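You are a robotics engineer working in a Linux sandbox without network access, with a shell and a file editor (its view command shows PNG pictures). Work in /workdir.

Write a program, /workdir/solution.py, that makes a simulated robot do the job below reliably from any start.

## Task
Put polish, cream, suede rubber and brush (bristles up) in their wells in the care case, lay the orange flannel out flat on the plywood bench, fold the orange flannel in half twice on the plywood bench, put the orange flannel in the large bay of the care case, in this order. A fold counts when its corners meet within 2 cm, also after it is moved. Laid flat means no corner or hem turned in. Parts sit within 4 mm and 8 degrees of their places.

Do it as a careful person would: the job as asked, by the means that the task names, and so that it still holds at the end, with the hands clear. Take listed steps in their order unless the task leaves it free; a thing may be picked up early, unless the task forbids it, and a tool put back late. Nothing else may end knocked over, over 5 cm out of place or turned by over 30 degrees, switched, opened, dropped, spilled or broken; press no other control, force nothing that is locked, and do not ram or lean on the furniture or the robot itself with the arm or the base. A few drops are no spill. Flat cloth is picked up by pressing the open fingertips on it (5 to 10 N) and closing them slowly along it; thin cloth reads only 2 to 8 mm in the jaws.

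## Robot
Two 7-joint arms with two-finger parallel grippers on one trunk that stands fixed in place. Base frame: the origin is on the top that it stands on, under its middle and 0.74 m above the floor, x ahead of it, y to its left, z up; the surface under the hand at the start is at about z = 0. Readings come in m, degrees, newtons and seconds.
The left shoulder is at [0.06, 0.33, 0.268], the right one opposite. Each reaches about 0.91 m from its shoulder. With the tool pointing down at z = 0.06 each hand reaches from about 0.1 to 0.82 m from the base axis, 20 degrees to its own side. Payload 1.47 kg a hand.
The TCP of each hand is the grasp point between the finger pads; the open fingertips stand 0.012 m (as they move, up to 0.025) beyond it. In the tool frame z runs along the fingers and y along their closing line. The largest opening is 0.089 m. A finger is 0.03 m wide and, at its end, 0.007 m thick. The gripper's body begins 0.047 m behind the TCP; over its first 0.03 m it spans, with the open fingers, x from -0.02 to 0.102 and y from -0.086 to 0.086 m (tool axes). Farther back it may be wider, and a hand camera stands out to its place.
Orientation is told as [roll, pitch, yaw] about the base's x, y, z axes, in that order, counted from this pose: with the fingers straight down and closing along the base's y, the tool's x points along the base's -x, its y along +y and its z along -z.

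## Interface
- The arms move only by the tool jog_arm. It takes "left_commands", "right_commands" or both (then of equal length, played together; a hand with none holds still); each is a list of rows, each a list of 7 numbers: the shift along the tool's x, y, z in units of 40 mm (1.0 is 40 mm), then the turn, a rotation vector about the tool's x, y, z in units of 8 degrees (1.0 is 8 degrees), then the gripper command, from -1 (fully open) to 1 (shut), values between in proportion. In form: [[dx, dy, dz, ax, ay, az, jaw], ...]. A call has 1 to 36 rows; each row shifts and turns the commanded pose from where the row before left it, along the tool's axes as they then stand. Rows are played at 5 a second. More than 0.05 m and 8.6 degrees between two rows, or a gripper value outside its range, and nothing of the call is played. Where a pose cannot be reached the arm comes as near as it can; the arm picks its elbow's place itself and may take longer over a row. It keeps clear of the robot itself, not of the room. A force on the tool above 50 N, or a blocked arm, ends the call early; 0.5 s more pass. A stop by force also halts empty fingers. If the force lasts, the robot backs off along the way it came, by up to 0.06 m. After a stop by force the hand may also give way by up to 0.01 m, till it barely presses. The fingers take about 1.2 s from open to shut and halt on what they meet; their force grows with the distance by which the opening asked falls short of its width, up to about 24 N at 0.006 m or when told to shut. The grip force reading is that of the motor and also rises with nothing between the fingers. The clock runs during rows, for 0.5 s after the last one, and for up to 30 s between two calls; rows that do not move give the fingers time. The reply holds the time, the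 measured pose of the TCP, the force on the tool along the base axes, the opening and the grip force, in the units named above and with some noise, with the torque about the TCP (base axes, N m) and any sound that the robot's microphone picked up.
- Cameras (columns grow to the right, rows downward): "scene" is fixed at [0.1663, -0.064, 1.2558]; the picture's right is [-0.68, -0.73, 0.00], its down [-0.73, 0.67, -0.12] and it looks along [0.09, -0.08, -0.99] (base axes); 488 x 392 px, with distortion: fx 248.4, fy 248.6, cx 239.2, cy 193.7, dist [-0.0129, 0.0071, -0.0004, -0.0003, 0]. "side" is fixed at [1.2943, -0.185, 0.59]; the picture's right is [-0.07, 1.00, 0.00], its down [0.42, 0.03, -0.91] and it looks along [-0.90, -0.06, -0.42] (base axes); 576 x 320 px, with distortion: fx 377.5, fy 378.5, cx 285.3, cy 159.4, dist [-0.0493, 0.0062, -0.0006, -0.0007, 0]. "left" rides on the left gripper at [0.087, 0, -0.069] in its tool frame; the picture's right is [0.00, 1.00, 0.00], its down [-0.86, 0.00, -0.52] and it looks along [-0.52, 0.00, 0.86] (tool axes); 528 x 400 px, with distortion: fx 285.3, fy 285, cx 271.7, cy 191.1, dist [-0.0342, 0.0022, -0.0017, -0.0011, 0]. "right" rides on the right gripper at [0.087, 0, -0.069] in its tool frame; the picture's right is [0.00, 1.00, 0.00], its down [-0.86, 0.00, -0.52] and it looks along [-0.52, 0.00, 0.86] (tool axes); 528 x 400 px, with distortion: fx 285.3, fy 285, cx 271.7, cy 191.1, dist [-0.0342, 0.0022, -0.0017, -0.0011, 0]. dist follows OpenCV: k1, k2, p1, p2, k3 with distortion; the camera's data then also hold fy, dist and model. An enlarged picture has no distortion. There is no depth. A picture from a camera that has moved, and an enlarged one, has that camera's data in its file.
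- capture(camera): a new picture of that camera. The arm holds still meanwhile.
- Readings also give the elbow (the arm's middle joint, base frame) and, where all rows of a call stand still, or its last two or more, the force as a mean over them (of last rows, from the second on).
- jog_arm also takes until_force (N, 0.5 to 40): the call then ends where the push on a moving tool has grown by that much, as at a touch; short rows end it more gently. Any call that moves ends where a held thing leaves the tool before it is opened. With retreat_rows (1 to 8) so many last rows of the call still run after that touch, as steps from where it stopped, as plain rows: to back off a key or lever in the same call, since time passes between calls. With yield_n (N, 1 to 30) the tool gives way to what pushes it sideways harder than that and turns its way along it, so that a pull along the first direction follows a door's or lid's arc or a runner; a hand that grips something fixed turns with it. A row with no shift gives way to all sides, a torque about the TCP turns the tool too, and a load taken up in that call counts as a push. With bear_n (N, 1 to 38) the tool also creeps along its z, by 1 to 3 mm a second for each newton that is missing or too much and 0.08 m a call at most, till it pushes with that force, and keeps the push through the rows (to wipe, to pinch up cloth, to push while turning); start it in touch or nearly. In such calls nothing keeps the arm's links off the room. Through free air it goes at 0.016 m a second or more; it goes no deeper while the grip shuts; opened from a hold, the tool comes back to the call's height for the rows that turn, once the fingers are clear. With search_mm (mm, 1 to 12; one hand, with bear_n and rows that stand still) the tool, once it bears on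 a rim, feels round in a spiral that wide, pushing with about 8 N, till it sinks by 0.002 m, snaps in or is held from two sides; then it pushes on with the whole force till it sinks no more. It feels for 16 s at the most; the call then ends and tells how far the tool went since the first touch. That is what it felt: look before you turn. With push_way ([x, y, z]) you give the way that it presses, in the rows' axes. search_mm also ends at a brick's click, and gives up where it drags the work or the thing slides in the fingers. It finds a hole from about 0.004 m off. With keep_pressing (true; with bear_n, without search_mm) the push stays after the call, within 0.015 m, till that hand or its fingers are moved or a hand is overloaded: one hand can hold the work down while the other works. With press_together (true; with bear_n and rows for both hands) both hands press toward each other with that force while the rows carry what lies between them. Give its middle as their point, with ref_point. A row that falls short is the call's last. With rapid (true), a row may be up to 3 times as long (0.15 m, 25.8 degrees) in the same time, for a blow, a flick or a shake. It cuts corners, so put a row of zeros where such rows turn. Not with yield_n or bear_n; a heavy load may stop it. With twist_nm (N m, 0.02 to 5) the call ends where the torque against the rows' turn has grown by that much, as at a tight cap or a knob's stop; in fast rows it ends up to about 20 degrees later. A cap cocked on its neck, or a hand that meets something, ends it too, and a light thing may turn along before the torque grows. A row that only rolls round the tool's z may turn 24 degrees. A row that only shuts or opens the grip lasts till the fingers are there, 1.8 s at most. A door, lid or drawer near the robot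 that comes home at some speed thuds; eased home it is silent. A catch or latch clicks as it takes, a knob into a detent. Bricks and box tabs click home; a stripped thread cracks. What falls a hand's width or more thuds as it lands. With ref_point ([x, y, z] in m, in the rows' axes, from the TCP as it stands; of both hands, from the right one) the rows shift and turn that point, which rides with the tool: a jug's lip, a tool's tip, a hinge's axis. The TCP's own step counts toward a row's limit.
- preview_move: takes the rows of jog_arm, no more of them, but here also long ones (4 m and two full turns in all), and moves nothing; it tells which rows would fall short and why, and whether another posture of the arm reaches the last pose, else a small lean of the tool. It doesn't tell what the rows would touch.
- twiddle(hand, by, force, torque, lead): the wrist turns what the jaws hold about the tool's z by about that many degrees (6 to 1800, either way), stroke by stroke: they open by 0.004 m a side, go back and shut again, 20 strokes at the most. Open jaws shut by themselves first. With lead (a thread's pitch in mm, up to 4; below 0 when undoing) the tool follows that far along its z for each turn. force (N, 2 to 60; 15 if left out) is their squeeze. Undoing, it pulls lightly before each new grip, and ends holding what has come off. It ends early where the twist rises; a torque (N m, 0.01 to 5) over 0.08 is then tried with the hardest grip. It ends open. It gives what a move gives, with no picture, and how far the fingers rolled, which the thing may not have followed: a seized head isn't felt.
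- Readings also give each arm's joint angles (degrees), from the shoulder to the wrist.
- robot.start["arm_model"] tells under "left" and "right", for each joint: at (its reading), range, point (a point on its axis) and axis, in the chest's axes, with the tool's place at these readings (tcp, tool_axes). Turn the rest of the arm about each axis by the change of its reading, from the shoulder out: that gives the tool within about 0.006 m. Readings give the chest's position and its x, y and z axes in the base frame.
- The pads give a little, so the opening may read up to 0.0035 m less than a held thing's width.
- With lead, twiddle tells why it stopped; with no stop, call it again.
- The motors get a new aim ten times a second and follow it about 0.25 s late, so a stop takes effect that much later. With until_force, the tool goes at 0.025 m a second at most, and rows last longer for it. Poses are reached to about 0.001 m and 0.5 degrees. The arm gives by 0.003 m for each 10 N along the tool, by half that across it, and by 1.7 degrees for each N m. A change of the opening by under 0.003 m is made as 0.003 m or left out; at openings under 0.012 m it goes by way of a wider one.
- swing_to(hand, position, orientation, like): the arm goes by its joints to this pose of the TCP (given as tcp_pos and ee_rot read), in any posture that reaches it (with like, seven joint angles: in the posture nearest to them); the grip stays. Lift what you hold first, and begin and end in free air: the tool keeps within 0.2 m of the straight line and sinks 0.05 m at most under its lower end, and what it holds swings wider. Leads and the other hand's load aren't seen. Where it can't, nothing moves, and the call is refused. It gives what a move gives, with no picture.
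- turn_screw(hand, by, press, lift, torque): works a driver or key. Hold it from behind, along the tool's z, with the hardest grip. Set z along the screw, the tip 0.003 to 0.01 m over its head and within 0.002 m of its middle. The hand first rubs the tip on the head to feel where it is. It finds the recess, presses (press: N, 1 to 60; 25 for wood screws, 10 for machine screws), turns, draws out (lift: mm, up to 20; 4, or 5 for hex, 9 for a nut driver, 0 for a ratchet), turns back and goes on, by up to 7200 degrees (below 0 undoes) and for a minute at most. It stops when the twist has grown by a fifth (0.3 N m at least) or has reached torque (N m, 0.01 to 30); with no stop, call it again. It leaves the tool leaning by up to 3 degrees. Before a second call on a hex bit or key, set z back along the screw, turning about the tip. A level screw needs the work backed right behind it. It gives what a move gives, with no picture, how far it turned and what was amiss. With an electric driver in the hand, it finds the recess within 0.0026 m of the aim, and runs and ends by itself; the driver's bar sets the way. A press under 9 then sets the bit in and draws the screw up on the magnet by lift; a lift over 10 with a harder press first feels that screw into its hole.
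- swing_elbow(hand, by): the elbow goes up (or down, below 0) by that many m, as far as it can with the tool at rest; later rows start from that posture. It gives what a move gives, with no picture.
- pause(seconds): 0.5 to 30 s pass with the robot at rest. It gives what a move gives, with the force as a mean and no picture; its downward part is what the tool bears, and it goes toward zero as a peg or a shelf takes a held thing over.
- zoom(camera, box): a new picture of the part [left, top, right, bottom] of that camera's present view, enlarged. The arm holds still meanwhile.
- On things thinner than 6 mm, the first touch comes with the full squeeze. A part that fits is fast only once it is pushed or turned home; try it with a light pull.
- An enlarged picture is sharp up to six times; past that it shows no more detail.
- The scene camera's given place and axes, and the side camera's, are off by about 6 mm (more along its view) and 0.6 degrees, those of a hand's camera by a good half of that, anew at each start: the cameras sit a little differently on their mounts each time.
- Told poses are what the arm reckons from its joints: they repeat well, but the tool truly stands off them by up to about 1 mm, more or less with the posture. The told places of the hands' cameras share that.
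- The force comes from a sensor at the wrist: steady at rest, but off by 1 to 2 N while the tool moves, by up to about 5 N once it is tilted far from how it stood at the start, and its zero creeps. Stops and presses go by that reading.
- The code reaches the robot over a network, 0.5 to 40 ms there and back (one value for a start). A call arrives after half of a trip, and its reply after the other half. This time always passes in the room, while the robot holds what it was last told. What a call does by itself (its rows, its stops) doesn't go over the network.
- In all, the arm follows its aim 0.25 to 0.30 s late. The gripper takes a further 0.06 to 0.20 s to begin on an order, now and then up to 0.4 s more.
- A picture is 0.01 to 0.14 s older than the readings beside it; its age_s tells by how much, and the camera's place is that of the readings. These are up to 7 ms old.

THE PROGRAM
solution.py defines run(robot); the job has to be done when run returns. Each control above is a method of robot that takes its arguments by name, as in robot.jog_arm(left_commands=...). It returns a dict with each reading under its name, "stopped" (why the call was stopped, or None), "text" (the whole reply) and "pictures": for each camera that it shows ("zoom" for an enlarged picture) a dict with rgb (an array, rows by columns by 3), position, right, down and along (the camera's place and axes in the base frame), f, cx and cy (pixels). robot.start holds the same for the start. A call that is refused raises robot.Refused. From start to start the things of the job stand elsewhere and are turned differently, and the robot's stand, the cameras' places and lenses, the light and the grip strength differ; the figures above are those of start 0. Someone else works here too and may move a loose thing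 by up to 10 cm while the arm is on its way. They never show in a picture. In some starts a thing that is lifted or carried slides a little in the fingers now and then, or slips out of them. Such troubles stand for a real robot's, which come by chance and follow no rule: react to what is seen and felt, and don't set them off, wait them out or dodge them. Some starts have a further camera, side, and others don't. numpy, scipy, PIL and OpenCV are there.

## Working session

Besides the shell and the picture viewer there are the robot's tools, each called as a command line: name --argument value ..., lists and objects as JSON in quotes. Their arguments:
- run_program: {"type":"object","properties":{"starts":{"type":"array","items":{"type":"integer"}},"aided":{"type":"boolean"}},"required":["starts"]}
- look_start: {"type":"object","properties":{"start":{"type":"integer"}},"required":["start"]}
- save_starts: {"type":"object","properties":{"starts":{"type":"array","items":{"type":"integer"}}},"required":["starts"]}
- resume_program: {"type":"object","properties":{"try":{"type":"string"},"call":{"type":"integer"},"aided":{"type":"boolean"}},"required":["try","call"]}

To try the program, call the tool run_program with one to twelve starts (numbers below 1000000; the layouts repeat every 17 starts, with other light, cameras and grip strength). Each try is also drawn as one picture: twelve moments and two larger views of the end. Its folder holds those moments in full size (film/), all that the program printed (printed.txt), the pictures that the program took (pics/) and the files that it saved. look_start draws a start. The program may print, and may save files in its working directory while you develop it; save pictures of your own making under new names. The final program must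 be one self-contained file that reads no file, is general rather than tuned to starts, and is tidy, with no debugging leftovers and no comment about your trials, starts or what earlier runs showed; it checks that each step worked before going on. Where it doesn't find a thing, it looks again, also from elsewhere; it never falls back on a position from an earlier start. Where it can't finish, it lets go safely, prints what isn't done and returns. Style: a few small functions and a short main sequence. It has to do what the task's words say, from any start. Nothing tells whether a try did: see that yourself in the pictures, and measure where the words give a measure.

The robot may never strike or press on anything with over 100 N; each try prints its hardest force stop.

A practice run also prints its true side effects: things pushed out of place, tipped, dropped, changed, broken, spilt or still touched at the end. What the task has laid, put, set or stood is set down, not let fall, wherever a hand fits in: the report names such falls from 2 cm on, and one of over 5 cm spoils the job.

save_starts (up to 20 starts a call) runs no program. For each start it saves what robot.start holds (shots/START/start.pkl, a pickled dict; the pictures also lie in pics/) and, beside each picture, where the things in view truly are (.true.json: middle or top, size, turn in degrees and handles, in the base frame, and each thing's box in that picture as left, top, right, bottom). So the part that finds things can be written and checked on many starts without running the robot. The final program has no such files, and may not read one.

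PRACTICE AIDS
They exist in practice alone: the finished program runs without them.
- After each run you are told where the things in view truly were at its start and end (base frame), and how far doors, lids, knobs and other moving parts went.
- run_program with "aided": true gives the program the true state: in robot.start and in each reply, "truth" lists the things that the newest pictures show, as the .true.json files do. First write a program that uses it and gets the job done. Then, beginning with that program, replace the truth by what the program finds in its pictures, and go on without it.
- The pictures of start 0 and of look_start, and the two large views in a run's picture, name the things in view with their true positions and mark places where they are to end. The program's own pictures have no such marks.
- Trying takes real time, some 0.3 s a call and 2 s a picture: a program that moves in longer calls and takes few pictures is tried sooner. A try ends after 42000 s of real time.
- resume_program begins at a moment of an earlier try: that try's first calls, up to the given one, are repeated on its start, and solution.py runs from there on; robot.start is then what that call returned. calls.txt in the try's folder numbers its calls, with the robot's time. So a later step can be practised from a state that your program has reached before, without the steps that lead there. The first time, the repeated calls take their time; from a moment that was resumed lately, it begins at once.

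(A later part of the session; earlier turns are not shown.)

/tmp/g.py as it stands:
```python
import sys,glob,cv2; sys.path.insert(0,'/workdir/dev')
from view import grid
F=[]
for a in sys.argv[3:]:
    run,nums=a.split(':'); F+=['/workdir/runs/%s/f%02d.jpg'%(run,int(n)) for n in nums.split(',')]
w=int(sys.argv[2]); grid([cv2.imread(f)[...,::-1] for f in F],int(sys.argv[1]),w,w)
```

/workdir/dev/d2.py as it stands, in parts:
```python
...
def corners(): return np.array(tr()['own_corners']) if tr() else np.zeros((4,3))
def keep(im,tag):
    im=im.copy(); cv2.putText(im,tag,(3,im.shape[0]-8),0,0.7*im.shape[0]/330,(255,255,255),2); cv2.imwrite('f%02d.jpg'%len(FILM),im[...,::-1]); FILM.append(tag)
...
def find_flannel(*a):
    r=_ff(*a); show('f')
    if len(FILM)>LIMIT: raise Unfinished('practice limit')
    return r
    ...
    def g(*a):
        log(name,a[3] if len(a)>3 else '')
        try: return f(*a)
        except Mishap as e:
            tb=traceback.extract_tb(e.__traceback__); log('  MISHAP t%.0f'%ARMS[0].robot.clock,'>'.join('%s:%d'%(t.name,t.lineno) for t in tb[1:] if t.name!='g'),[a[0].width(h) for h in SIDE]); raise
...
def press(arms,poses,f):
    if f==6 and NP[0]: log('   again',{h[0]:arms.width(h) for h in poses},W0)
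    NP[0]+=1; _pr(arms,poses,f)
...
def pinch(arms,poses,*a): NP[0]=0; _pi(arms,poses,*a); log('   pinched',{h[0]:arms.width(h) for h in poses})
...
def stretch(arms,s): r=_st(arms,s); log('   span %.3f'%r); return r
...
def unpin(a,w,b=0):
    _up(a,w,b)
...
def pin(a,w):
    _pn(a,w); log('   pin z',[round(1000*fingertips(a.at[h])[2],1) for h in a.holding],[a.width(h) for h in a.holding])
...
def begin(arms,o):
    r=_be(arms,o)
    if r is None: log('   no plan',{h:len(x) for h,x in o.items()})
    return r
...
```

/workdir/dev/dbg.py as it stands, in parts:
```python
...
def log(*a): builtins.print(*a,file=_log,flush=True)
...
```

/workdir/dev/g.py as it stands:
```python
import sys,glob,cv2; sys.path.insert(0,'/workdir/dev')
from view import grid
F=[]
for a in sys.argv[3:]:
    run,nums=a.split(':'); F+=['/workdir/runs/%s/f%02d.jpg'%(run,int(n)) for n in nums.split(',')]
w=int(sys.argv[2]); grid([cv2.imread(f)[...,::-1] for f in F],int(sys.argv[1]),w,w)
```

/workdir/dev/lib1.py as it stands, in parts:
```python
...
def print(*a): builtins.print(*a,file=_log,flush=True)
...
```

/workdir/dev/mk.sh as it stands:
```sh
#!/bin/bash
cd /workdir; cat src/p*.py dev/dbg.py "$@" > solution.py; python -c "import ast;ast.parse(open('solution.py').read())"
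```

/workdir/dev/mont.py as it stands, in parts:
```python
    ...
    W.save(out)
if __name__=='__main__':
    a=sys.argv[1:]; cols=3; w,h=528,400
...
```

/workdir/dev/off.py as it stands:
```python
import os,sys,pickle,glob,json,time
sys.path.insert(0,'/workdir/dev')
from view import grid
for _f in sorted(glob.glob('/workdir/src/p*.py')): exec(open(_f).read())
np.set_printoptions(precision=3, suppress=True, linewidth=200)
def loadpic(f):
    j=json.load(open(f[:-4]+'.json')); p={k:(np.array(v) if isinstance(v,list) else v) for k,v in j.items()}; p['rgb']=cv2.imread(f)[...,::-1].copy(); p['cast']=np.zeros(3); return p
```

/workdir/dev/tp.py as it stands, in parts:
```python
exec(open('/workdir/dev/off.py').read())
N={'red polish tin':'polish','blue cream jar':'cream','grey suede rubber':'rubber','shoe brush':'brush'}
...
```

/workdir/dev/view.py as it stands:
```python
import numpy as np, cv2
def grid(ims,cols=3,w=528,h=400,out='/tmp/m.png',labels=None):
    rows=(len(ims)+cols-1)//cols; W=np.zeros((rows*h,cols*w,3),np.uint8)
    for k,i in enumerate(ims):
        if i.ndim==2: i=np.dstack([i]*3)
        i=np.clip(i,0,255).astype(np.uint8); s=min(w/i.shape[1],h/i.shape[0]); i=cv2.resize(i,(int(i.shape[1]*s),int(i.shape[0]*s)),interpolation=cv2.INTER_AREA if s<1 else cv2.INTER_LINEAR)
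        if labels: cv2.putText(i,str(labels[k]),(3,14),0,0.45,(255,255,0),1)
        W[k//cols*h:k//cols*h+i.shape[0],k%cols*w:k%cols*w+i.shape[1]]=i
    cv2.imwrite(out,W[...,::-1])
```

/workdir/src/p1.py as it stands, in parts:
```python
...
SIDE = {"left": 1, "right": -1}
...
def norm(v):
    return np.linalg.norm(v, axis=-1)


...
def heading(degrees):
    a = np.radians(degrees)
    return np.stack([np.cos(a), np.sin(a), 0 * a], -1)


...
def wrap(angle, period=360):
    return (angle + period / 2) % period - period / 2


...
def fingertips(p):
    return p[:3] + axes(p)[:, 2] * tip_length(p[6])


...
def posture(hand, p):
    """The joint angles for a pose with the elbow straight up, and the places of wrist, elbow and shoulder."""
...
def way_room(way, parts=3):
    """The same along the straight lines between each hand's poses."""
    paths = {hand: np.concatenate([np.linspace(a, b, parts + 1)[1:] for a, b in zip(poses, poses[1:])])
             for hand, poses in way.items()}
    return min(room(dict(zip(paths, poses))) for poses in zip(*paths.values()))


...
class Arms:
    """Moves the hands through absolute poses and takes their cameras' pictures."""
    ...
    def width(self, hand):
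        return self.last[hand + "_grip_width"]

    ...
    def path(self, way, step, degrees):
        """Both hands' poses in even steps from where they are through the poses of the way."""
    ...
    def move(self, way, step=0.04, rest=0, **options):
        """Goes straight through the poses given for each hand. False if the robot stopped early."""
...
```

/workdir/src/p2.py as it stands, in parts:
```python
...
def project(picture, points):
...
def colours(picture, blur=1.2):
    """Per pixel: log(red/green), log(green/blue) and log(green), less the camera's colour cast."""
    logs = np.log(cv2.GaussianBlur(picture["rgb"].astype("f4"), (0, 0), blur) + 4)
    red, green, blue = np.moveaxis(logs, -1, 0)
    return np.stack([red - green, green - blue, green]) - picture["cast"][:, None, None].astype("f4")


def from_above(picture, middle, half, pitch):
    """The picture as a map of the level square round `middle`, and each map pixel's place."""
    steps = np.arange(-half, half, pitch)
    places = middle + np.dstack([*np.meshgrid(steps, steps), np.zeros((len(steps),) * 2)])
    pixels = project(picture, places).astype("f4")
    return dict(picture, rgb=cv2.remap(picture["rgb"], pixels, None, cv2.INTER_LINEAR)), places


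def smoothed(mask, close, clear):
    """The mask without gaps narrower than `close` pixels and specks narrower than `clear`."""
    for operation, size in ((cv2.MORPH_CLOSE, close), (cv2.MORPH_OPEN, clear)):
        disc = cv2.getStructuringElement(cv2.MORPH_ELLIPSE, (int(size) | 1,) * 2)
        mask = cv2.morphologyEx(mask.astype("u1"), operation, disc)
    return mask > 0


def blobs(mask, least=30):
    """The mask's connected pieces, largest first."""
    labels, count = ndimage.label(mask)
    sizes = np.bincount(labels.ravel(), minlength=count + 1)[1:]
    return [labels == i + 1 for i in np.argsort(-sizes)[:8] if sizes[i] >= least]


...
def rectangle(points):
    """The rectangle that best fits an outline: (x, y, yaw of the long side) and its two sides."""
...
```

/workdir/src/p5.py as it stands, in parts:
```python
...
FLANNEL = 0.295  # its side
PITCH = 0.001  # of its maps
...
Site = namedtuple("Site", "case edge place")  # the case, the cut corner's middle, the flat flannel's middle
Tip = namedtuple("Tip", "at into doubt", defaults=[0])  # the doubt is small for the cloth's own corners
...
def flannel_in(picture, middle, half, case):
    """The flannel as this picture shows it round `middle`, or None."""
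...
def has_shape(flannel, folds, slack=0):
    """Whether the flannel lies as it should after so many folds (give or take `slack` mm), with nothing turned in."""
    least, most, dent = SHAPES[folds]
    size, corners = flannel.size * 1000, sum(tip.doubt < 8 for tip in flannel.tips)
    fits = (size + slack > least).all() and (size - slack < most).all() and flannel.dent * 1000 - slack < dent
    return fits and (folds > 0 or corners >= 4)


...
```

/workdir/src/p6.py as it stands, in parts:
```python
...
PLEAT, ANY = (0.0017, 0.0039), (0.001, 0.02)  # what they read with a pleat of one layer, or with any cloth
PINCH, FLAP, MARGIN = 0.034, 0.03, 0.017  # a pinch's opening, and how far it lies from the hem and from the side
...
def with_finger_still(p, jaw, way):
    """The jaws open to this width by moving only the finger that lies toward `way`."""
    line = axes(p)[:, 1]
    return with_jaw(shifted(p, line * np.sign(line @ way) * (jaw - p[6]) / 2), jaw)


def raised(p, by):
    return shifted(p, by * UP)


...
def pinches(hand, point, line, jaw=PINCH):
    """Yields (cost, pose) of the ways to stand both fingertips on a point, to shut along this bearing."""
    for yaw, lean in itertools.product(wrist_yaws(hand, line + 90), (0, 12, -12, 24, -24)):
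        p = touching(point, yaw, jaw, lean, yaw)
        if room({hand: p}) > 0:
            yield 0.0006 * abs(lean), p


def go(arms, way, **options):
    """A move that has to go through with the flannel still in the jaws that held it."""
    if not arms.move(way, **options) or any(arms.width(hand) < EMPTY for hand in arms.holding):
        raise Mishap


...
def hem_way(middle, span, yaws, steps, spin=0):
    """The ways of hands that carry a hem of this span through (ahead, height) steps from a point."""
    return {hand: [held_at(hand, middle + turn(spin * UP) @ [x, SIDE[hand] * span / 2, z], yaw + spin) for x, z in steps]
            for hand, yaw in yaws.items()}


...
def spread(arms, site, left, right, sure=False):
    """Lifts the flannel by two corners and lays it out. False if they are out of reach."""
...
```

```bash
cd /workdir; cat dev/t1.py | head -20; cat > dev/t2.py <<'EOF'
CAL={0:(np.array([0.442,-0.059,0.126]),{'left':np.array([0.0082,-0.008,0]),'right':np.array([0.0381,0.0171,0])},{'left':np.array([0.003,-0.0002,0.0034,0.1904,0.1148,0.2243]),'right':np.array([0.001,-0.0013,0.0007,0.0499,0.0023,-0.0436])})}
def snap(arms,tag,at,half=0.17,cam='side'):
    whole=arms.robot.capture(camera=cam)['pictures'][cam] if cam not in SN else SN[cam]; SN[cam]=whole
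    c=project(whole,np.array(at,float)); r=whole['f']*half/((np.array(at)-whole['position'])@whole['along']); H,W=whole['rgb'].shape[:2]
    box=[int(max(0,c[0]-r)),int(max(0,c[1]-r*0.75)),int(min(W,c[0]+r)),int(min(H,c[1]+r*0.75))]
    keep(arms.robot.zoom(camera=cam,box=box)['pictures']['zoom']['rgb'],tag); log(tag,(corners()*1000).round().astype(int).tolist(),[arms.width(h) for h in SIDE])
SN={}
HALF=FLANNEL/2-PINCH/2
LAY=[(-0.1,HALF+0.03),(-0.1,HALF+0.008),(-0.03,HALF-0.025),(0.025,HALF-0.07),(0.07,0.025),(0.1,0.008)]
def fold_once(arms,site,flannel):
    (x,y,yaw),_=rectangle(flannel.outline); yaw=wrap(yaw,90)
    options={hand:[(cost,[raised(p,0.08),p,raised(p,0.05),*hem_way(site.place,0.26,{hand:p[3]-yaw},LAY)[hand]])
                   for cost,p in pinches(hand,[x,y,0]+side*(FLANNEL/2-MARGIN)*heading(yaw+90),yaw)] for hand,side in SIDE.items()}
    ways=begin(arms,options); log('mid err',(1000*(np.array([x,y,0])-corners().mean(0))).round(1),{h:w[1] for h,w in ways.items()})
    pinch(arms,{hand:way[1] for hand,way in ways.items()},PLEAT)
    yaws={hand:way[-1][3] for hand,way in ways.items()}
    span=norm(fingertips(arms.at['left'])-fingertips(arms.at['right']))-0.001
    go(arms,hem_way(site.place,span,yaws,[(-0.02,HALF+0.02),LAY[0]]),step=0.02,rest=3)
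    hung=stretch(arms,span),yaws
    snap(arms,'hung',site.place+[-0.1,0,0.08],0.22)
    go(arms,hem_way(site.place,*hung,LAY[1:3]),step=0.01)
    snap(arms,'touch',site.place+[-0.03,0,0.08],0.22)
    go(arms,hem_way(site.place,*hung,LAY[3:]),step=0.01,rest=2)
    snap(arms,'laid',site.place+[0.05,0,0.03],0.22)
    pin(arms,0); unpin(arms,0)
def run(robot):
    arms=Arms(robot); case,arms.cast,arms.mount=CAL[0]
    site=Site(case,np.array([0.5425,0.4075,0]),np.array([0.437,0.195,0]))
    f=find_flannel(arms,case,site.place); fold_once(arms,site,f); find_flannel(arms,case,site.place+[0.04,0,0]); log((corners()*1000).round())
EOF
dev/mk.sh dev/d2.py dev/t2.py
```

```text
NS=[0]; VAR=['A']
def snap(arms,tag):
    ims=[arms.robot.zoom(camera=h,box=[150,140,390,320])['pictures']['zoom']['rgb'] for h in SIDE]
    im=np.hstack([cv2.resize(i,(240,180),interpolation=cv2.INTER_AREA) for i in ims]); cv2.putText(im,tag,(3,170),0,0.6,(255,255,255),2)
    cv2.imwrite('s%02d_%s.jpg'%(len(FILM),tag),im[...,::-1])
BASE=[(-0.10, 0.325), (-0.15, 0.285), (-0.155, 0.25), (-0.10, 0.215), (-0.03, 0.16)]
def spread(arms, site, left, right):
    ahead = 1 if abs(wrap(right.into + 90 - bearing(left.at - right.at))) > 90 else -1
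    v=VAR[0]; e=site.edge[0]+0.0545-site.place[0]
    if v=='B':
        steps=[(x+0.07,z) for x,z in BASE]+[(e-0.02,0.07),(e+0.03,0.02),(e+0.04,-0.015)]
    else:
        tail={'A':[(0.04,0.07,20),(0.072,0.036,30),(0.072,0.022,30),(0.064,0.008,30),(0.064,0.005,0)],
              'C':[(0.05,0.07,0),(0.088,0.036,0),(0.088,0.03,0),(0.07,0.009,0),(0.066,0.005,0)]}[v]
        steps=[(ahead*x,z,ahead*sum(l)) for x,z,*l in BASE+tail]
    hung = hang_up(arms, {"left": left, "right": right}, ahead, site.place, steps, ANY)
    if not hung: return False
    log('   variant',v,ahead)
    go(arms, hem_way(site.place, *hung, steps[1:7]), step=0.018); snap(arms,'0air')
    go(arms, hem_way(site.place, *hung, steps[7:]), step=0.01); snap(arms,'1down')
```

resume_program --try "047_start0" --call 301 --aided true

```text
start 0: the program ran to its end; ended at 472 s after 33 calls; force stops 0; side effects: none; picture: runs/048_start0/film.png
truly, at the start (base frame, m): red polish tin middle [0.272, -0.315, 0.025], turned 90.0 degrees; blue cream jar middle [0.285, 0.074, 0.02], turned -176.0 degrees; shoe brush middle [0.247, -0.17, 0.028], turned 169.0 degrees; grey suede rubber middle [0.292, -0.058, 0.024], turned -130.0 degrees; orange flannel middle [0.347, 0.228, 0.019], its own corners [[0.432, 0.246, 0.001], [0.34, 0.307, 0.001], [0.243, 0.209, 0.011], [0.421, 0.149, 0.005]], 28% lying open; plywood bench top [0.202, -0.21, 0.0], turned 90.0 degrees; large bay of the care case top [0.442, -0.233, 0.017], turned 90.0 degrees; wooden care case middle [0.442, -0.16, 0.027], turned 90.0 degrees; care kit board middle [0.387, -0.16, 0.006], turned 90.0 degrees
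truly, at the end (base frame, m): red polish tin middle [0.502, -0.091, 0.03], turned 103.0 degrees; blue cream jar middle [0.501, -0.025, 0.038], turned 158.0 degrees; shoe brush middle [0.433, -0.06, 0.033], turned 90.0 degrees; grey suede rubber middle [0.372, -0.061, 0.029], turned -90.0 degrees; orange flannel middle [0.476, 0.193, 0.002], its own corners [[0.407, 0.343, 0.001], [0.408, 0.045, 0.001], [0.404, 0.043, 0.002], [0.407, 0.336, 0.003]], 50% lying open; plywood bench top [0.202, -0.21, 0.0], turned 90.0 degrees; large bay of the care case top [0.442, -0.233, 0.017], turned 90.0 degrees
truly, parts that move: near waist margin turns from 0 (shut) to 80 (open) degrees: 75.9 at the start, 75.9 to 75.9 on the way, 75.9 at the end; far heel margin turns from 0 (shut) to 80 (open) degrees: 74.5 at the start, 74.5 to 74.5 on the way, 74.5 at the end; near ball margin turns from 0 (shut) to 80 (open) degrees: 77.9 at the start, 77.9 to 77.9 on the way, 77.9 at the end; far waist margin turns from 0 (shut) to 80 (open) degrees: 74.1 at the start, 74.1 to 74.1 on the way, 74.1 at the end; far ball margin turns from 0 (shut) to 80 (open) degrees: 76.6 at the start, 76.6 to 76.6 on the way, 76.6 at the end
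```

```bash
cd /workdir; cat runs/048_start0/log.txt | cut -c1-250; python dev/g.py 3 500 048_start0:1,2,3,4
```

```text
#0 f t0 [300, 299] dent 8 [0] open 1.00 g [293, 295] z [1, 1, 1, 1]
mid err [-0.2  3.7 -1. ] {'left': array([ 0.4334,  0.3257,  0.025 , 90.3938,  0.    ,  0.    ,  0.034 ]), 'right': array([  0.4352,   0.0647,   0.025 , -89.6062,  -0.    ,  -0.    ,   0.034 ])}
   pinched {'l': 0.0024, 'r': 0.0024}
   span 0.261
hung [[329, 343, 26], [329, 47, 28], [320, 42, 28], [318, 334, 31]] [0.0024, 0.0024]
touch [[348, 342, 1], [351, 47, 1], [343, 43, 1], [340, 334, 1]] [0.0024, 0.0024]
laid [[405, 342, 1], [408, 44, 1], [403, 41, 2], [403, 335, 2]] [0.0024, 0.0024]
   pin z [np.float64(6.1), np.float64(6.0)] [0.0024, 0.0024]
  no travel t 465.5 {'left': [0.47, 0.25, 0.39, 100.0, -19.7, -3.47]}
#4 f t472 [301, 151] dent 4 [1] open 0.50 top-low [[0, -7, 2], [-4, -2, 1]]
[[407. 343.   1.]
 [408.  45.   1.]
 [404.  43.   2.]
 [407. 336.   3.]]
```

View /tmp/m.png

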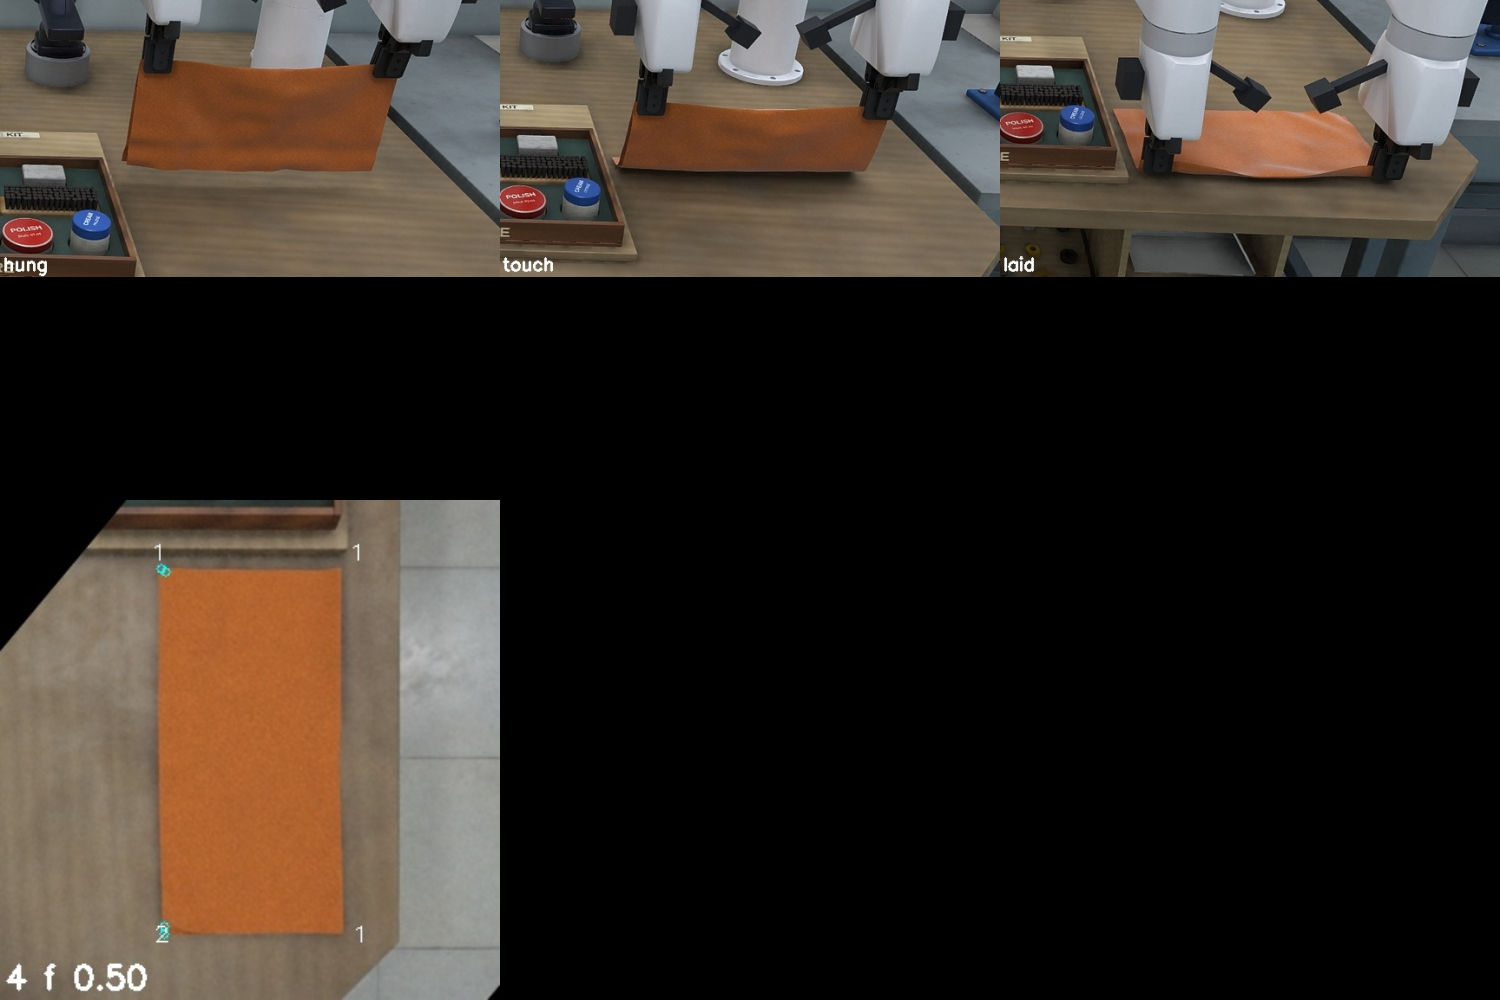

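```bash
cd /workdir; python dev/g.py 4 400 047_start5:0,1,2,3,4,5,6,7 047_start10:10,11,12 047_start0:2; grep -A8 "^#[0-4] " runs/047_start5/log.txt | cut -c1-120 | head -40
```

```text
#0 f t309 [203, 177] dent 71 [] open 0.27 g [98, 120] z [1, 2, 1, 4]
flatten False
   pinched {'l': 0.0019}
#1 k t348 [279, 205] dent 142 [] open 0.39 g [98, 159] z [2, 1, 1, 5]
   seconds [2, 8, 0, 0]
   pinched {'r': 0.0026}
   span 0.252
   bench
#2 f t392 [294, 257] dent 40 [] open 0.78 g [179, 206] z [1, 1, 3, 6]
flatten False
   pinched {'l': 0.0019, 'r': 0.0051}
   span 0.226
   bench
#3 f t448 [310, 236] dent 31 [] open 0.76 g [186, 193] z [1, 2, 2, 8]
flatten False
   pinched {'l': 0.0029, 'r': 0.0029}
   span 0.253
   EDGE
#4 f t503 [296, 220] dent 31 [] open 0.76 g [214, 233] z [1, 1, -78, -73]
#5 f t533 [301, 300] dent 27 [] open 1.00 g [267, 269] z [1, 1, 1, 1]
flatten False
  POSTURE left [0.49 0.34 0.14] [ -1.   1.   0. 133.   0.  47. -91.] [15.8, 0.7, -16.6, 132.7, 0.3, 46.5, -91.1]
   pinched {'l': 0.0026, 'r': 0.0026}
   span 0.256
   EDGE
#6 f t582 [301, 239] dent 29 [] open 0.83 g [223, 244] z [1, 1, -58, -57]
#7 f t612 [301, 300] dent 26 [] open 1.00 g [267, 269] z [1, 1, 1, 1]
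```

View /tmp/m.png

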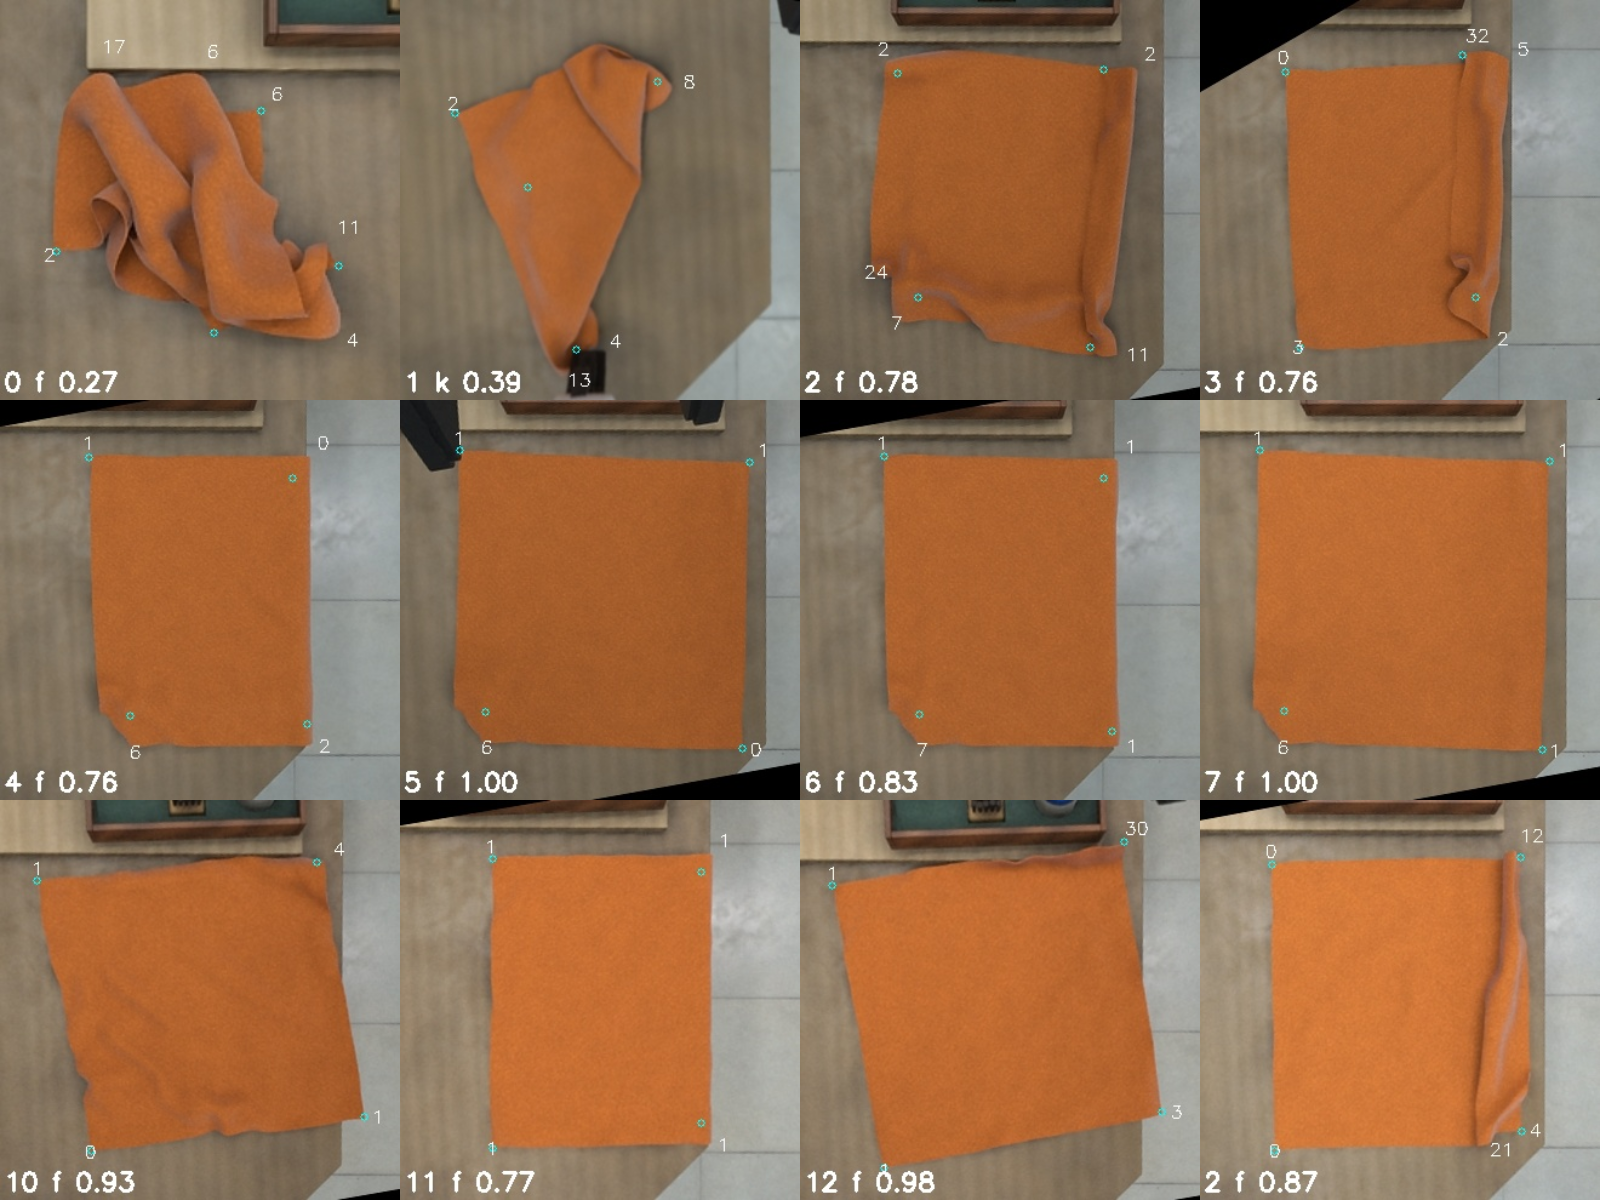

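```bash
cd /workdir; grep -h "^site" runs/047_start5/log.txt runs/047_start10/log.txt; grep -E " 53[0-4]\.[0-9] s" runs/047_start5/calls.txt; python - <<'EOF'
import pickle,numpy as np,sys
sys.path.insert(0,'dev')
exec(open('dev/off.py').read())
ims=[]
for f,k in (('047_start5/top_05f',None),('047_start5/top_03f',None),('047_start1/top_10f',None),('047_start1/top_12f',None),('047_start0/top_04f',None),('047_start4/top_04f',None)):
    p,t,m=pickle.load(open('runs/%s.pkl'%f,'rb')); C=np.array(t['own_corners']); print(f,C.tolist())
    i=np.argmin(norm(C-C.mean(0)))
    plan,_=from_above(p,C[i]*[1,1,0],0.06,0.0003); im=plan['rgb'].astype(float); ims.append((im-[120,50,0])*2.2)
grid(ims,6,260,260)
EOF
```

```text
site [ 0.392 -0.06   0.037] edge err out/along [-0.8  6.1] front err 0.5 cast {'left': array([-0.0199, -0.0061,  0.    ]), 'right': array([-0.0251, -0.0053,  0.    ])} mount {'left': array([0.0016, 0.0016, 0.0037, 0.0352, 0.1406, 0.1246]), 'right': array([ 0.0018,  0.0006, -0.0021,  0.077 , -0.0746, -0.0945])}
site [ 0.395 -0.059 -2.328] edge err out/along [-0.5  6.1] front err 2.1 cast {'left': array([0.0177, 0.0087, 0.    ]), 'right': array([ 0.002 , -0.0146,  0.    ])} mount {'left': array([-0.0019, -0.0026,  0.0019, -0.0823,  0.0239, -0.206 ]), 'right': array([ 0.0004,  0.0001,  0.003 , -0.2346, -0.1644,  0.1408])}
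363 531.9 s swing_to
364 532.0 s preview_move
365 532.8 s jog_arm
366 532.8 s zoom
047_start5/top_05f [[0.236, 0.048, 0.001], [0.262, 0.316, 0.001], [0.526, 0.354, 0.001], [0.534, 0.061, 0.001]]
047_start5/top_03f [[0.498, 0.057, 0.001], [0.512, 0.314, 0.002], [0.326, 0.366, 0.002], [0.313, 0.077, 0.008]]
047_start1/top_10f [[0.251, 0.298, 0.001], [0.544, 0.249, 0.001], [0.502, -0.019, 0.002], [0.263, 0.018, 0.001]]
047_start1/top_12f [[0.543, 0.295, 0.004], [0.245, 0.292, 0.003], [0.249, -0.004, 0.003], [0.529, 0.008, 0.023]]
047_start0/top_04f [[0.582, 0.342, 0.001], [0.583, 0.047, 0.001], [0.286, 0.042, 0.001], [0.287, 0.335, 0.001]]
047_start4/top_04f [[0.557, 0.315, 0.0], [0.527, 0.025, 0.011], [0.235, 0.047, 0.001], [0.264, 0.338, 0.003]]
```

View /tmp/m.png

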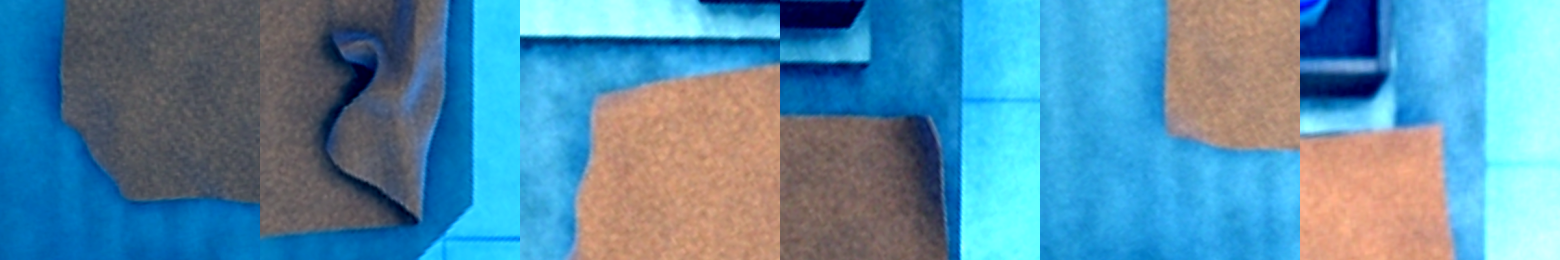

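```bash
cd /workdir; cat > dev/t3.py <<'EOF'
A=np.array
def lock(arms,tag):
    arms.robot.capture(camera='left'); C=corners(); log(tag,'t%.0f'%arms.robot.clock,(1000*norm(C-np.roll(C,1,0))).round(),(C[1]*1000).round())
def scrape(arms,at,way,j0,j1,force):
    ways=begin(arms,{'left':[(cost,[raised(p,0.08),p,raised(p,0.01)]) for cost,p in pinches('left',at,way,j0)]})
    press(arms,{'left':ways['left'][1]},force)
    arms.move({'left':[with_finger_still(arms.at['left'],j,heading(way)) for j in np.linspace(j0,j1,10)]},rest=3,bear_n=force)
    arms.move({'left':raised(arms.at['left'],0.05)},step=0.015)
def run(robot):
    arms=Arms(robot); case=A([0.392,-0.06,0.037]); arms.cast={'left':A([-0.0199,-0.0061,0]),'right':A([-0.0251,-0.0053,0])}
    arms.mount={'left':A([0.0016,0.0016,0.0037,0.0352,0.1406,0.1246]),'right':A([0.0018,0.0006,-0.0021,0.077,-0.0746,-0.0945])}
    site=Site(case,A([0.4925,0.4075,0]),A([0.387,0.195,0]))
    f=find_flannel(arms,case,site.place)
    box=lambda f,w:Tip(f.middle+0.2086*heading(wrap(f.yaw,90)+w),wrap(f.yaw,90)+w+180)
    log('spread',spread(arms,site,box(f,135),box(f,-135),True))
    f=find_flannel(arms,case,site.place)
    for force in (3,7):
        C=corners()
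        if norm(C-np.roll(C,1,0)).min()>0.285: return
        t=min((box(f,w) for w in (45,135,225,315)),key=lambda t:norm(t.at-C[1]))
        scrape(arms,t.at+0.06*heading(t.into),t.into+180,0.01,0.075,force)
        f=find_flannel(arms,case,site.place)
EOF
dev/mk.sh dev/d2.py dev/t3.py
```

```text
(no output)
```

resume_program --try "047_start5" --call 366 --aided true

```text
start 5: the program ran to its end; ended at 652 s after 78 calls; force stops 0; side effects: none; picture: runs/049_start5/film.png
truly, at the start (base frame, m): red polish tin middle [0.222, -0.315, 0.025], turned 90.0 degrees; blue cream jar middle [0.188, -0.003, 0.033], turned -89.0 degrees; shoe brush middle [0.222, -0.195, 0.028], turned 90.0 degrees; grey suede rubber middle [0.152, -0.08, 0.02], turned -146.0 degrees; orange flannel middle [0.249, 0.14, 0.021], its own corners [[0.339, 0.163, 0.001], [0.253, 0.209, 0.002], [0.144, 0.153, 0.001], [0.285, 0.056, 0.004]], 27% lying open; plywood bench top [0.152, -0.21, 0.0], turned 90.0 degrees; large bay of the care case top [0.392, -0.232, 0.017], turned 90.0 degrees; wooden care case middle [0.392, -0.16, 0.027], turned 90.0 degrees; care kit board middle [0.337, -0.16, 0.006], turned 90.0 degrees
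truly, at the end (base frame, m): red polish tin middle [0.453, -0.092, 0.03], turned 102.0 degrees; blue cream jar middle [0.452, -0.026, 0.038], turned -96.0 degrees; shoe brush middle [0.384, -0.06, 0.033], turned 90.0 degrees; grey suede rubber middle [0.322, -0.061, 0.029], turned -90.0 degrees; orange flannel middle [0.409, 0.197, 0.001], its own corners [[0.547, 0.037, 0.007], [0.555, 0.325, 0.02], [0.273, 0.358, 0.001], [0.25, 0.061, 0.003]], 100% lying open; plywood bench top [0.152, -0.21, 0.0], turned 90.0 degrees; large bay of the care case top [0.392, -0.233, 0.017], turned 90.0 degrees
truly, parts that move: near heel margin turns from 0 (shut) to 80 (open) degrees: 77.1 at the start, 77.1 to 77.1 on the way, 77.1 at the end; near waist margin turns from 0 (shut) to 80 (open) degrees: 75.9 at the start, 75.9 to 75.9 on the way, 75.9 at the end; far heel margin turns from 0 (shut) to 80 (open) degrees: 74.5 at the start, 74.5 to 74.5 on the way, 74.5 at the end; near ball margin turns from 0 (shut) to 80 (open) degrees: 77.9 at the start, 77.9 to 77.9 on the way, 77.9 at the end; far waist margin turns from 0 (shut) to 80 (open) degrees: 74.1 at the start, 74.1 to 74.1 on the way, 74.1 at the end; far ball margin turns from 0 (shut) to 80 (open) degrees: 76.6 at the start, 76.6 to 76.6 on the way, 76.6 at the end
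```

```bash
cd /workdir; cat runs/049_start5/log.txt | cut -c1-200; python dev/g.py 5 320 049_start5:$(ls runs/049_start5/f*.jpg | sed 's/.*f0*\([0-9][0-9]*\).jpg/\1/' | paste -sd,)
```

```text
#0 f t534 [302, 299] dent 26 [] open 1.00 g [267, 269] z [1, 1, 1, 1]
   pinched {'l': 0.0019, 'r': 0.0026}
   span 0.266
   EDGE
#1 f t579 [298, 235] dent 9 [] open 0.81 g [244, 246] z [-73, -39, 1, 3]
spread True
#2 f t610 [301, 301] dent 23 [] open 1.00 g [270, 273] z [9, 11, 1, 4]
#3 f t631 [302, 299] dent 13 [0] open 1.00 g [285, 287] z [7, 22, 1, 3]
#4 f t652 [301, 299] dent 13 [0] open 1.00 g [285, 288] z [7, 20, 1, 3]
```

View /tmp/m.png

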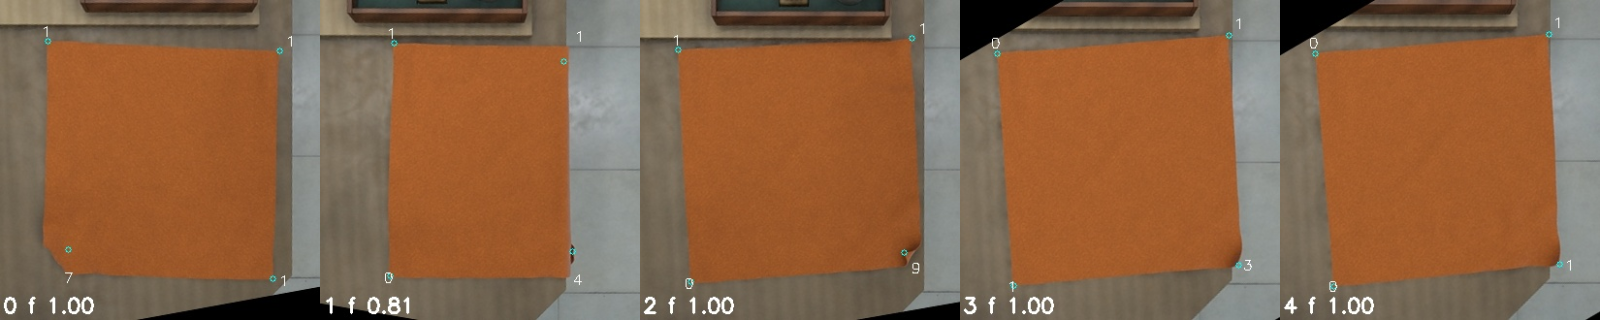

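```bash
cd /workdir; python - <<'EOF'
exec(open('dev/off.py').read())
A=np.array
for name,(sl,el,sr,er) in {'now':([0.336,0.318,0],[0.26,0.323,0],[0.336,0.072,0],[0.26,0.067,0]),'in':([0.356,0.29,0],[0.28,0.292,0],[0.356,0.1,0],[0.28,0.098,0]),'in2':([0.346,0.27,0],[0.27,0.272,0],[0.346,0.12,0],[0.27,0.118,0])}.items():
    moves={'left':(A(sl),A(el)),'right':(A(sr),A(er))}
    options={hand:[(cost+0.00002*abs(abs(p[3])-180),[raised(p,0.08),p,p+np.r_[end-start,0,0,0,0]]) for line in [0,90] for cost,p in pinches(hand,start,line,0.01)] for hand,(start,end) in moves.items()}
    plans=[dict(zip(options,c)) for c in itertools.product(*options.values())]
    plans=[(sum(c for c,_ in pl.values()),{h:w for h,(_,w) in pl.items()}) for pl in plans]
    plans=sorted([(min(0.02,way_room(w,2))-c,w) for c,w in plans],key=lambda p:-p[0])
    print(name)
    for m,w in plans[:3]: print('  ',round(m,4),{h:x[2][3:6].round() for h,x in w.items()},posture('left',w['left'][2])[0].round())
EOF
grep -n -i "short\|stop" runs/049_start5/calls.txt | head; sed -n '395,412p' runs/049_start5/calls.txt
```

```text
now
   0.0056 {'left': array([180.,   0.,  24.]), 'right': array([-180.,    0.,    0.])} [  1.  -6.   0. 162.   1.  48.   1.]
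   0.0038 {'left': array([180.,   0.,  24.]), 'right': array([-90.,   0.,   0.])} [  1.  -6.   0. 162.   1.  48.   1.]
   0.0038 {'left': array([180.,   0.,  24.]), 'right': array([-270.,    0.,    0.])} [  1.  -6.   0. 162.   1.  48.   1.]
in
   0.0063 {'left': array([180.,   0.,  12.]), 'right': array([-180.,    0.,    0.])} [  9. -13.   0. 169.   3.  36.   6.]
   0.0056 {'left': array([180.,   0.,  24.]), 'right': array([-180.,    0.,    0.])} [  7.  -2.   0. 158.   4.  49.   4.]
   0.0045 {'left': array([180.,   0.,  12.]), 'right': array([-90.,   0.,   0.])} [  9. -13.   0. 169.   3.  36.   6.]
in2
   0.0038 {'left': array([180.,   0.,  24.]), 'right': array([-270.,    0.,    0.])} [ 12.  -4.   0. 159.   6.  48.   6.]
   0.0029 {'left': array([180.,   0.,  12.]), 'right': array([-180.,    0.,    0.])} [ 14. -15.   0. 170.   5.  36.  10.]
   0.0021 {'left': array([180.,   0.,  12.]), 'right': array([-270.,    0.,    0.])} [ 14. -15.   0. 170.   5.  36.  10.]
395 586.4 s swing_to
396 586.5 s preview_move
397 587.8 s jog_arm
398 587.8 s preview_move
399 591.0 s jog_arm
400 592.3 s jog_arm
401 593.7 s jog_arm
402 595.1 s jog_arm
403 598.1 s jog_arm
404 599.2 s jog_arm
405 600.8 s pause
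406 601.8 s jog_arm
407 605.0 s swing_to
408 608.1 s swing_to
409 608.2 s preview_move
410 609.5 s jog_arm
411 609.5 s capture
412 609.5 s zoom
```

```bash
cd /workdir; cat > dev/x6.py <<'EOF'
exec(open('/workdir/dev/off.py').read())
def rough(p,m):
    plan,pl=from_above(p,m,0.3,PITCH); rg,gb,_=colours(plan,0.8)
    mask=ndimage.binary_fill_holes(max(blobs(smoothed(rg>0.31,3,5),900),key=lambda b:(gb[b]>0.5).sum()))
    inner=ndimage.binary_erosion(mask,iterations=4).astype('f4')
    red=np.log(plan['rgb'][...,0].astype('f4')+4)
    blur=lambda x,s:cv2.GaussianBlur(x*inner,(0,0),s)/np.maximum(cv2.GaussianBlur(inner,(0,0),s),1e-3)
    d=(blur(red,8)-blur(red,1.5))*inner; e=(blur(gb,16)-blur(gb,2.5))*inner
    return np.sort(d.ravel())[-60],np.sort(e.ravel())[-150],d,e,plan
if __name__=='__main__':
  for f in sorted(sum([glob.glob('/workdir/runs/%s_start*/top_*f.pkl'%r) for r in sys.argv[1:]],[])):
    p,t,m=pickle.load(open(f,'rb')); C=np.array(t['own_corners']); g=sorted(round(1000*norm(C[i]-C[j])) for i,j in itertools.combinations(range(4),2))
    if int(f[-7:-5])>20: continue
    fl=flannel_in(p,m,0.3,np.array([9,9,0.]))
    k=[k for k in range(3) if fl and has_shape(fl,k,4)]
    if k: a,b,*_=rough(p,m); print(k[0],f[14:-5].replace('_start','/').replace('/top_','#'),[g[0],g[1],g[-1]][k[0]],'%.0f %.0f'%(100*a,100*b))
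EOF
python dev/x6.py 043 044 045 047 048 049 | sort -k1,1 -k3,3n | awk '{printf "%s %s g%s [%s %s] | ", $1,$2,$3,$4,$5; if(NR%4==0) print ""}'
```

```text
0 043/4#02 g245 [12 18] | 0 043/0#08 g263 [11 12] | 0 043/0#11 g266 [4 6] | 0 043/0#10 g268 [4 7] | 
0 043/0#09 g270 [4 6] | 0 044/4#06 g278 [10 18] | 0 043/1#02 g279 [8 21] | 0 044/10#09 g280 [13 9] | 
0 044/10#13 g280 [14 7] | 0 047/1#12 g281 [7 8] | 0 043/4#03 g285 [4 16] | 0 049/5#03 g285 [10 5] | 
0 049/5#04 g285 [6 5] | 0 044/4#04 g288 [7 7] | 0 047/8#08 g288 [4 7] | 0 044/1#08 g290 [3 8] | 
0 047/8#06 g290 [4 9] | 0 047/8#10 g290 [4 7] | 0 047/8#12 g290 [3 6] | 0 044/4#12 g291 [2 5] | 
0 045/4#06 g292 [2 3] | 0 047/4#04 g292 [5 4] | 0 045/0#04 g293 [2 5] | 0 045/4#04 g293 [2 4] | 
0 047/0#04 g293 [3 4] | 0 047/1#04 g293 [3 4] | 0 048/0#00 g293 [3 4] | 0 044/4#08 g295 [4 5] | 
0 045/0#07 g295 [3 4] | 1 043/4#04 g5 [17 16] | 1 048/0#04 g7 [3 4] | 1 045/4#07 g8 [5 5] | 
1 045/4#08 g9 [3 5] | 1 045/4#09 g9 [3 7] | 1 043/4#05 g11 [16 17] | 1 043/4#06 g11 [16 17] | 
1 045/0#08 g14 [4 8] | 1 045/0#09 g16 [6 7] | 1 045/0#10 g16 [6 7] | 1 047/1#14 g21 [6 8] | 
1 047/1#15 g21 [6 15] | 1 047/1#13 g22 [6 8] | 1 047/0#05 g25 [13 20] | 1 047/0#06 g25 [11 18] | 
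1 047/8#13 g33 [17 21] | 1 047/8#14 g33 [16 21] | 1 047/4#06 g40 [16 20] | 1 047/4#05 g41 [16 20] | 
1 047/4#07 g42 [16 20] | 1 047/1#05 g47 [20 21] | 2 043/4#07 g14 [7 10] | 2 043/4#08 g15 [7 9] | 
2 043/4#09 g15 [6 9] | 2 045/4#12 g15 [11 11] | 2 045/4#11 g17 [6 12] | 2 045/4#10 g19 [6 12] | 
2 047/1#19 g21 [13 17] | 2 045/0#11 g22 [6 7] | 2 045/0#12 g23 [6 8] | 2 047/1#16 g23 [12 14] | 
2 045/0#13 g24 [5 8] | 2 045/0#14 g24 [7 8] | 2 047/1#17 g24 [8 14] | 2 047/1#18 g25 [13 14] | 
2 047/0#07 g72 [16 22] | 2 047/0#08 g72 [12 22] | 2 047/0#09 g73 [15 21] | 
```

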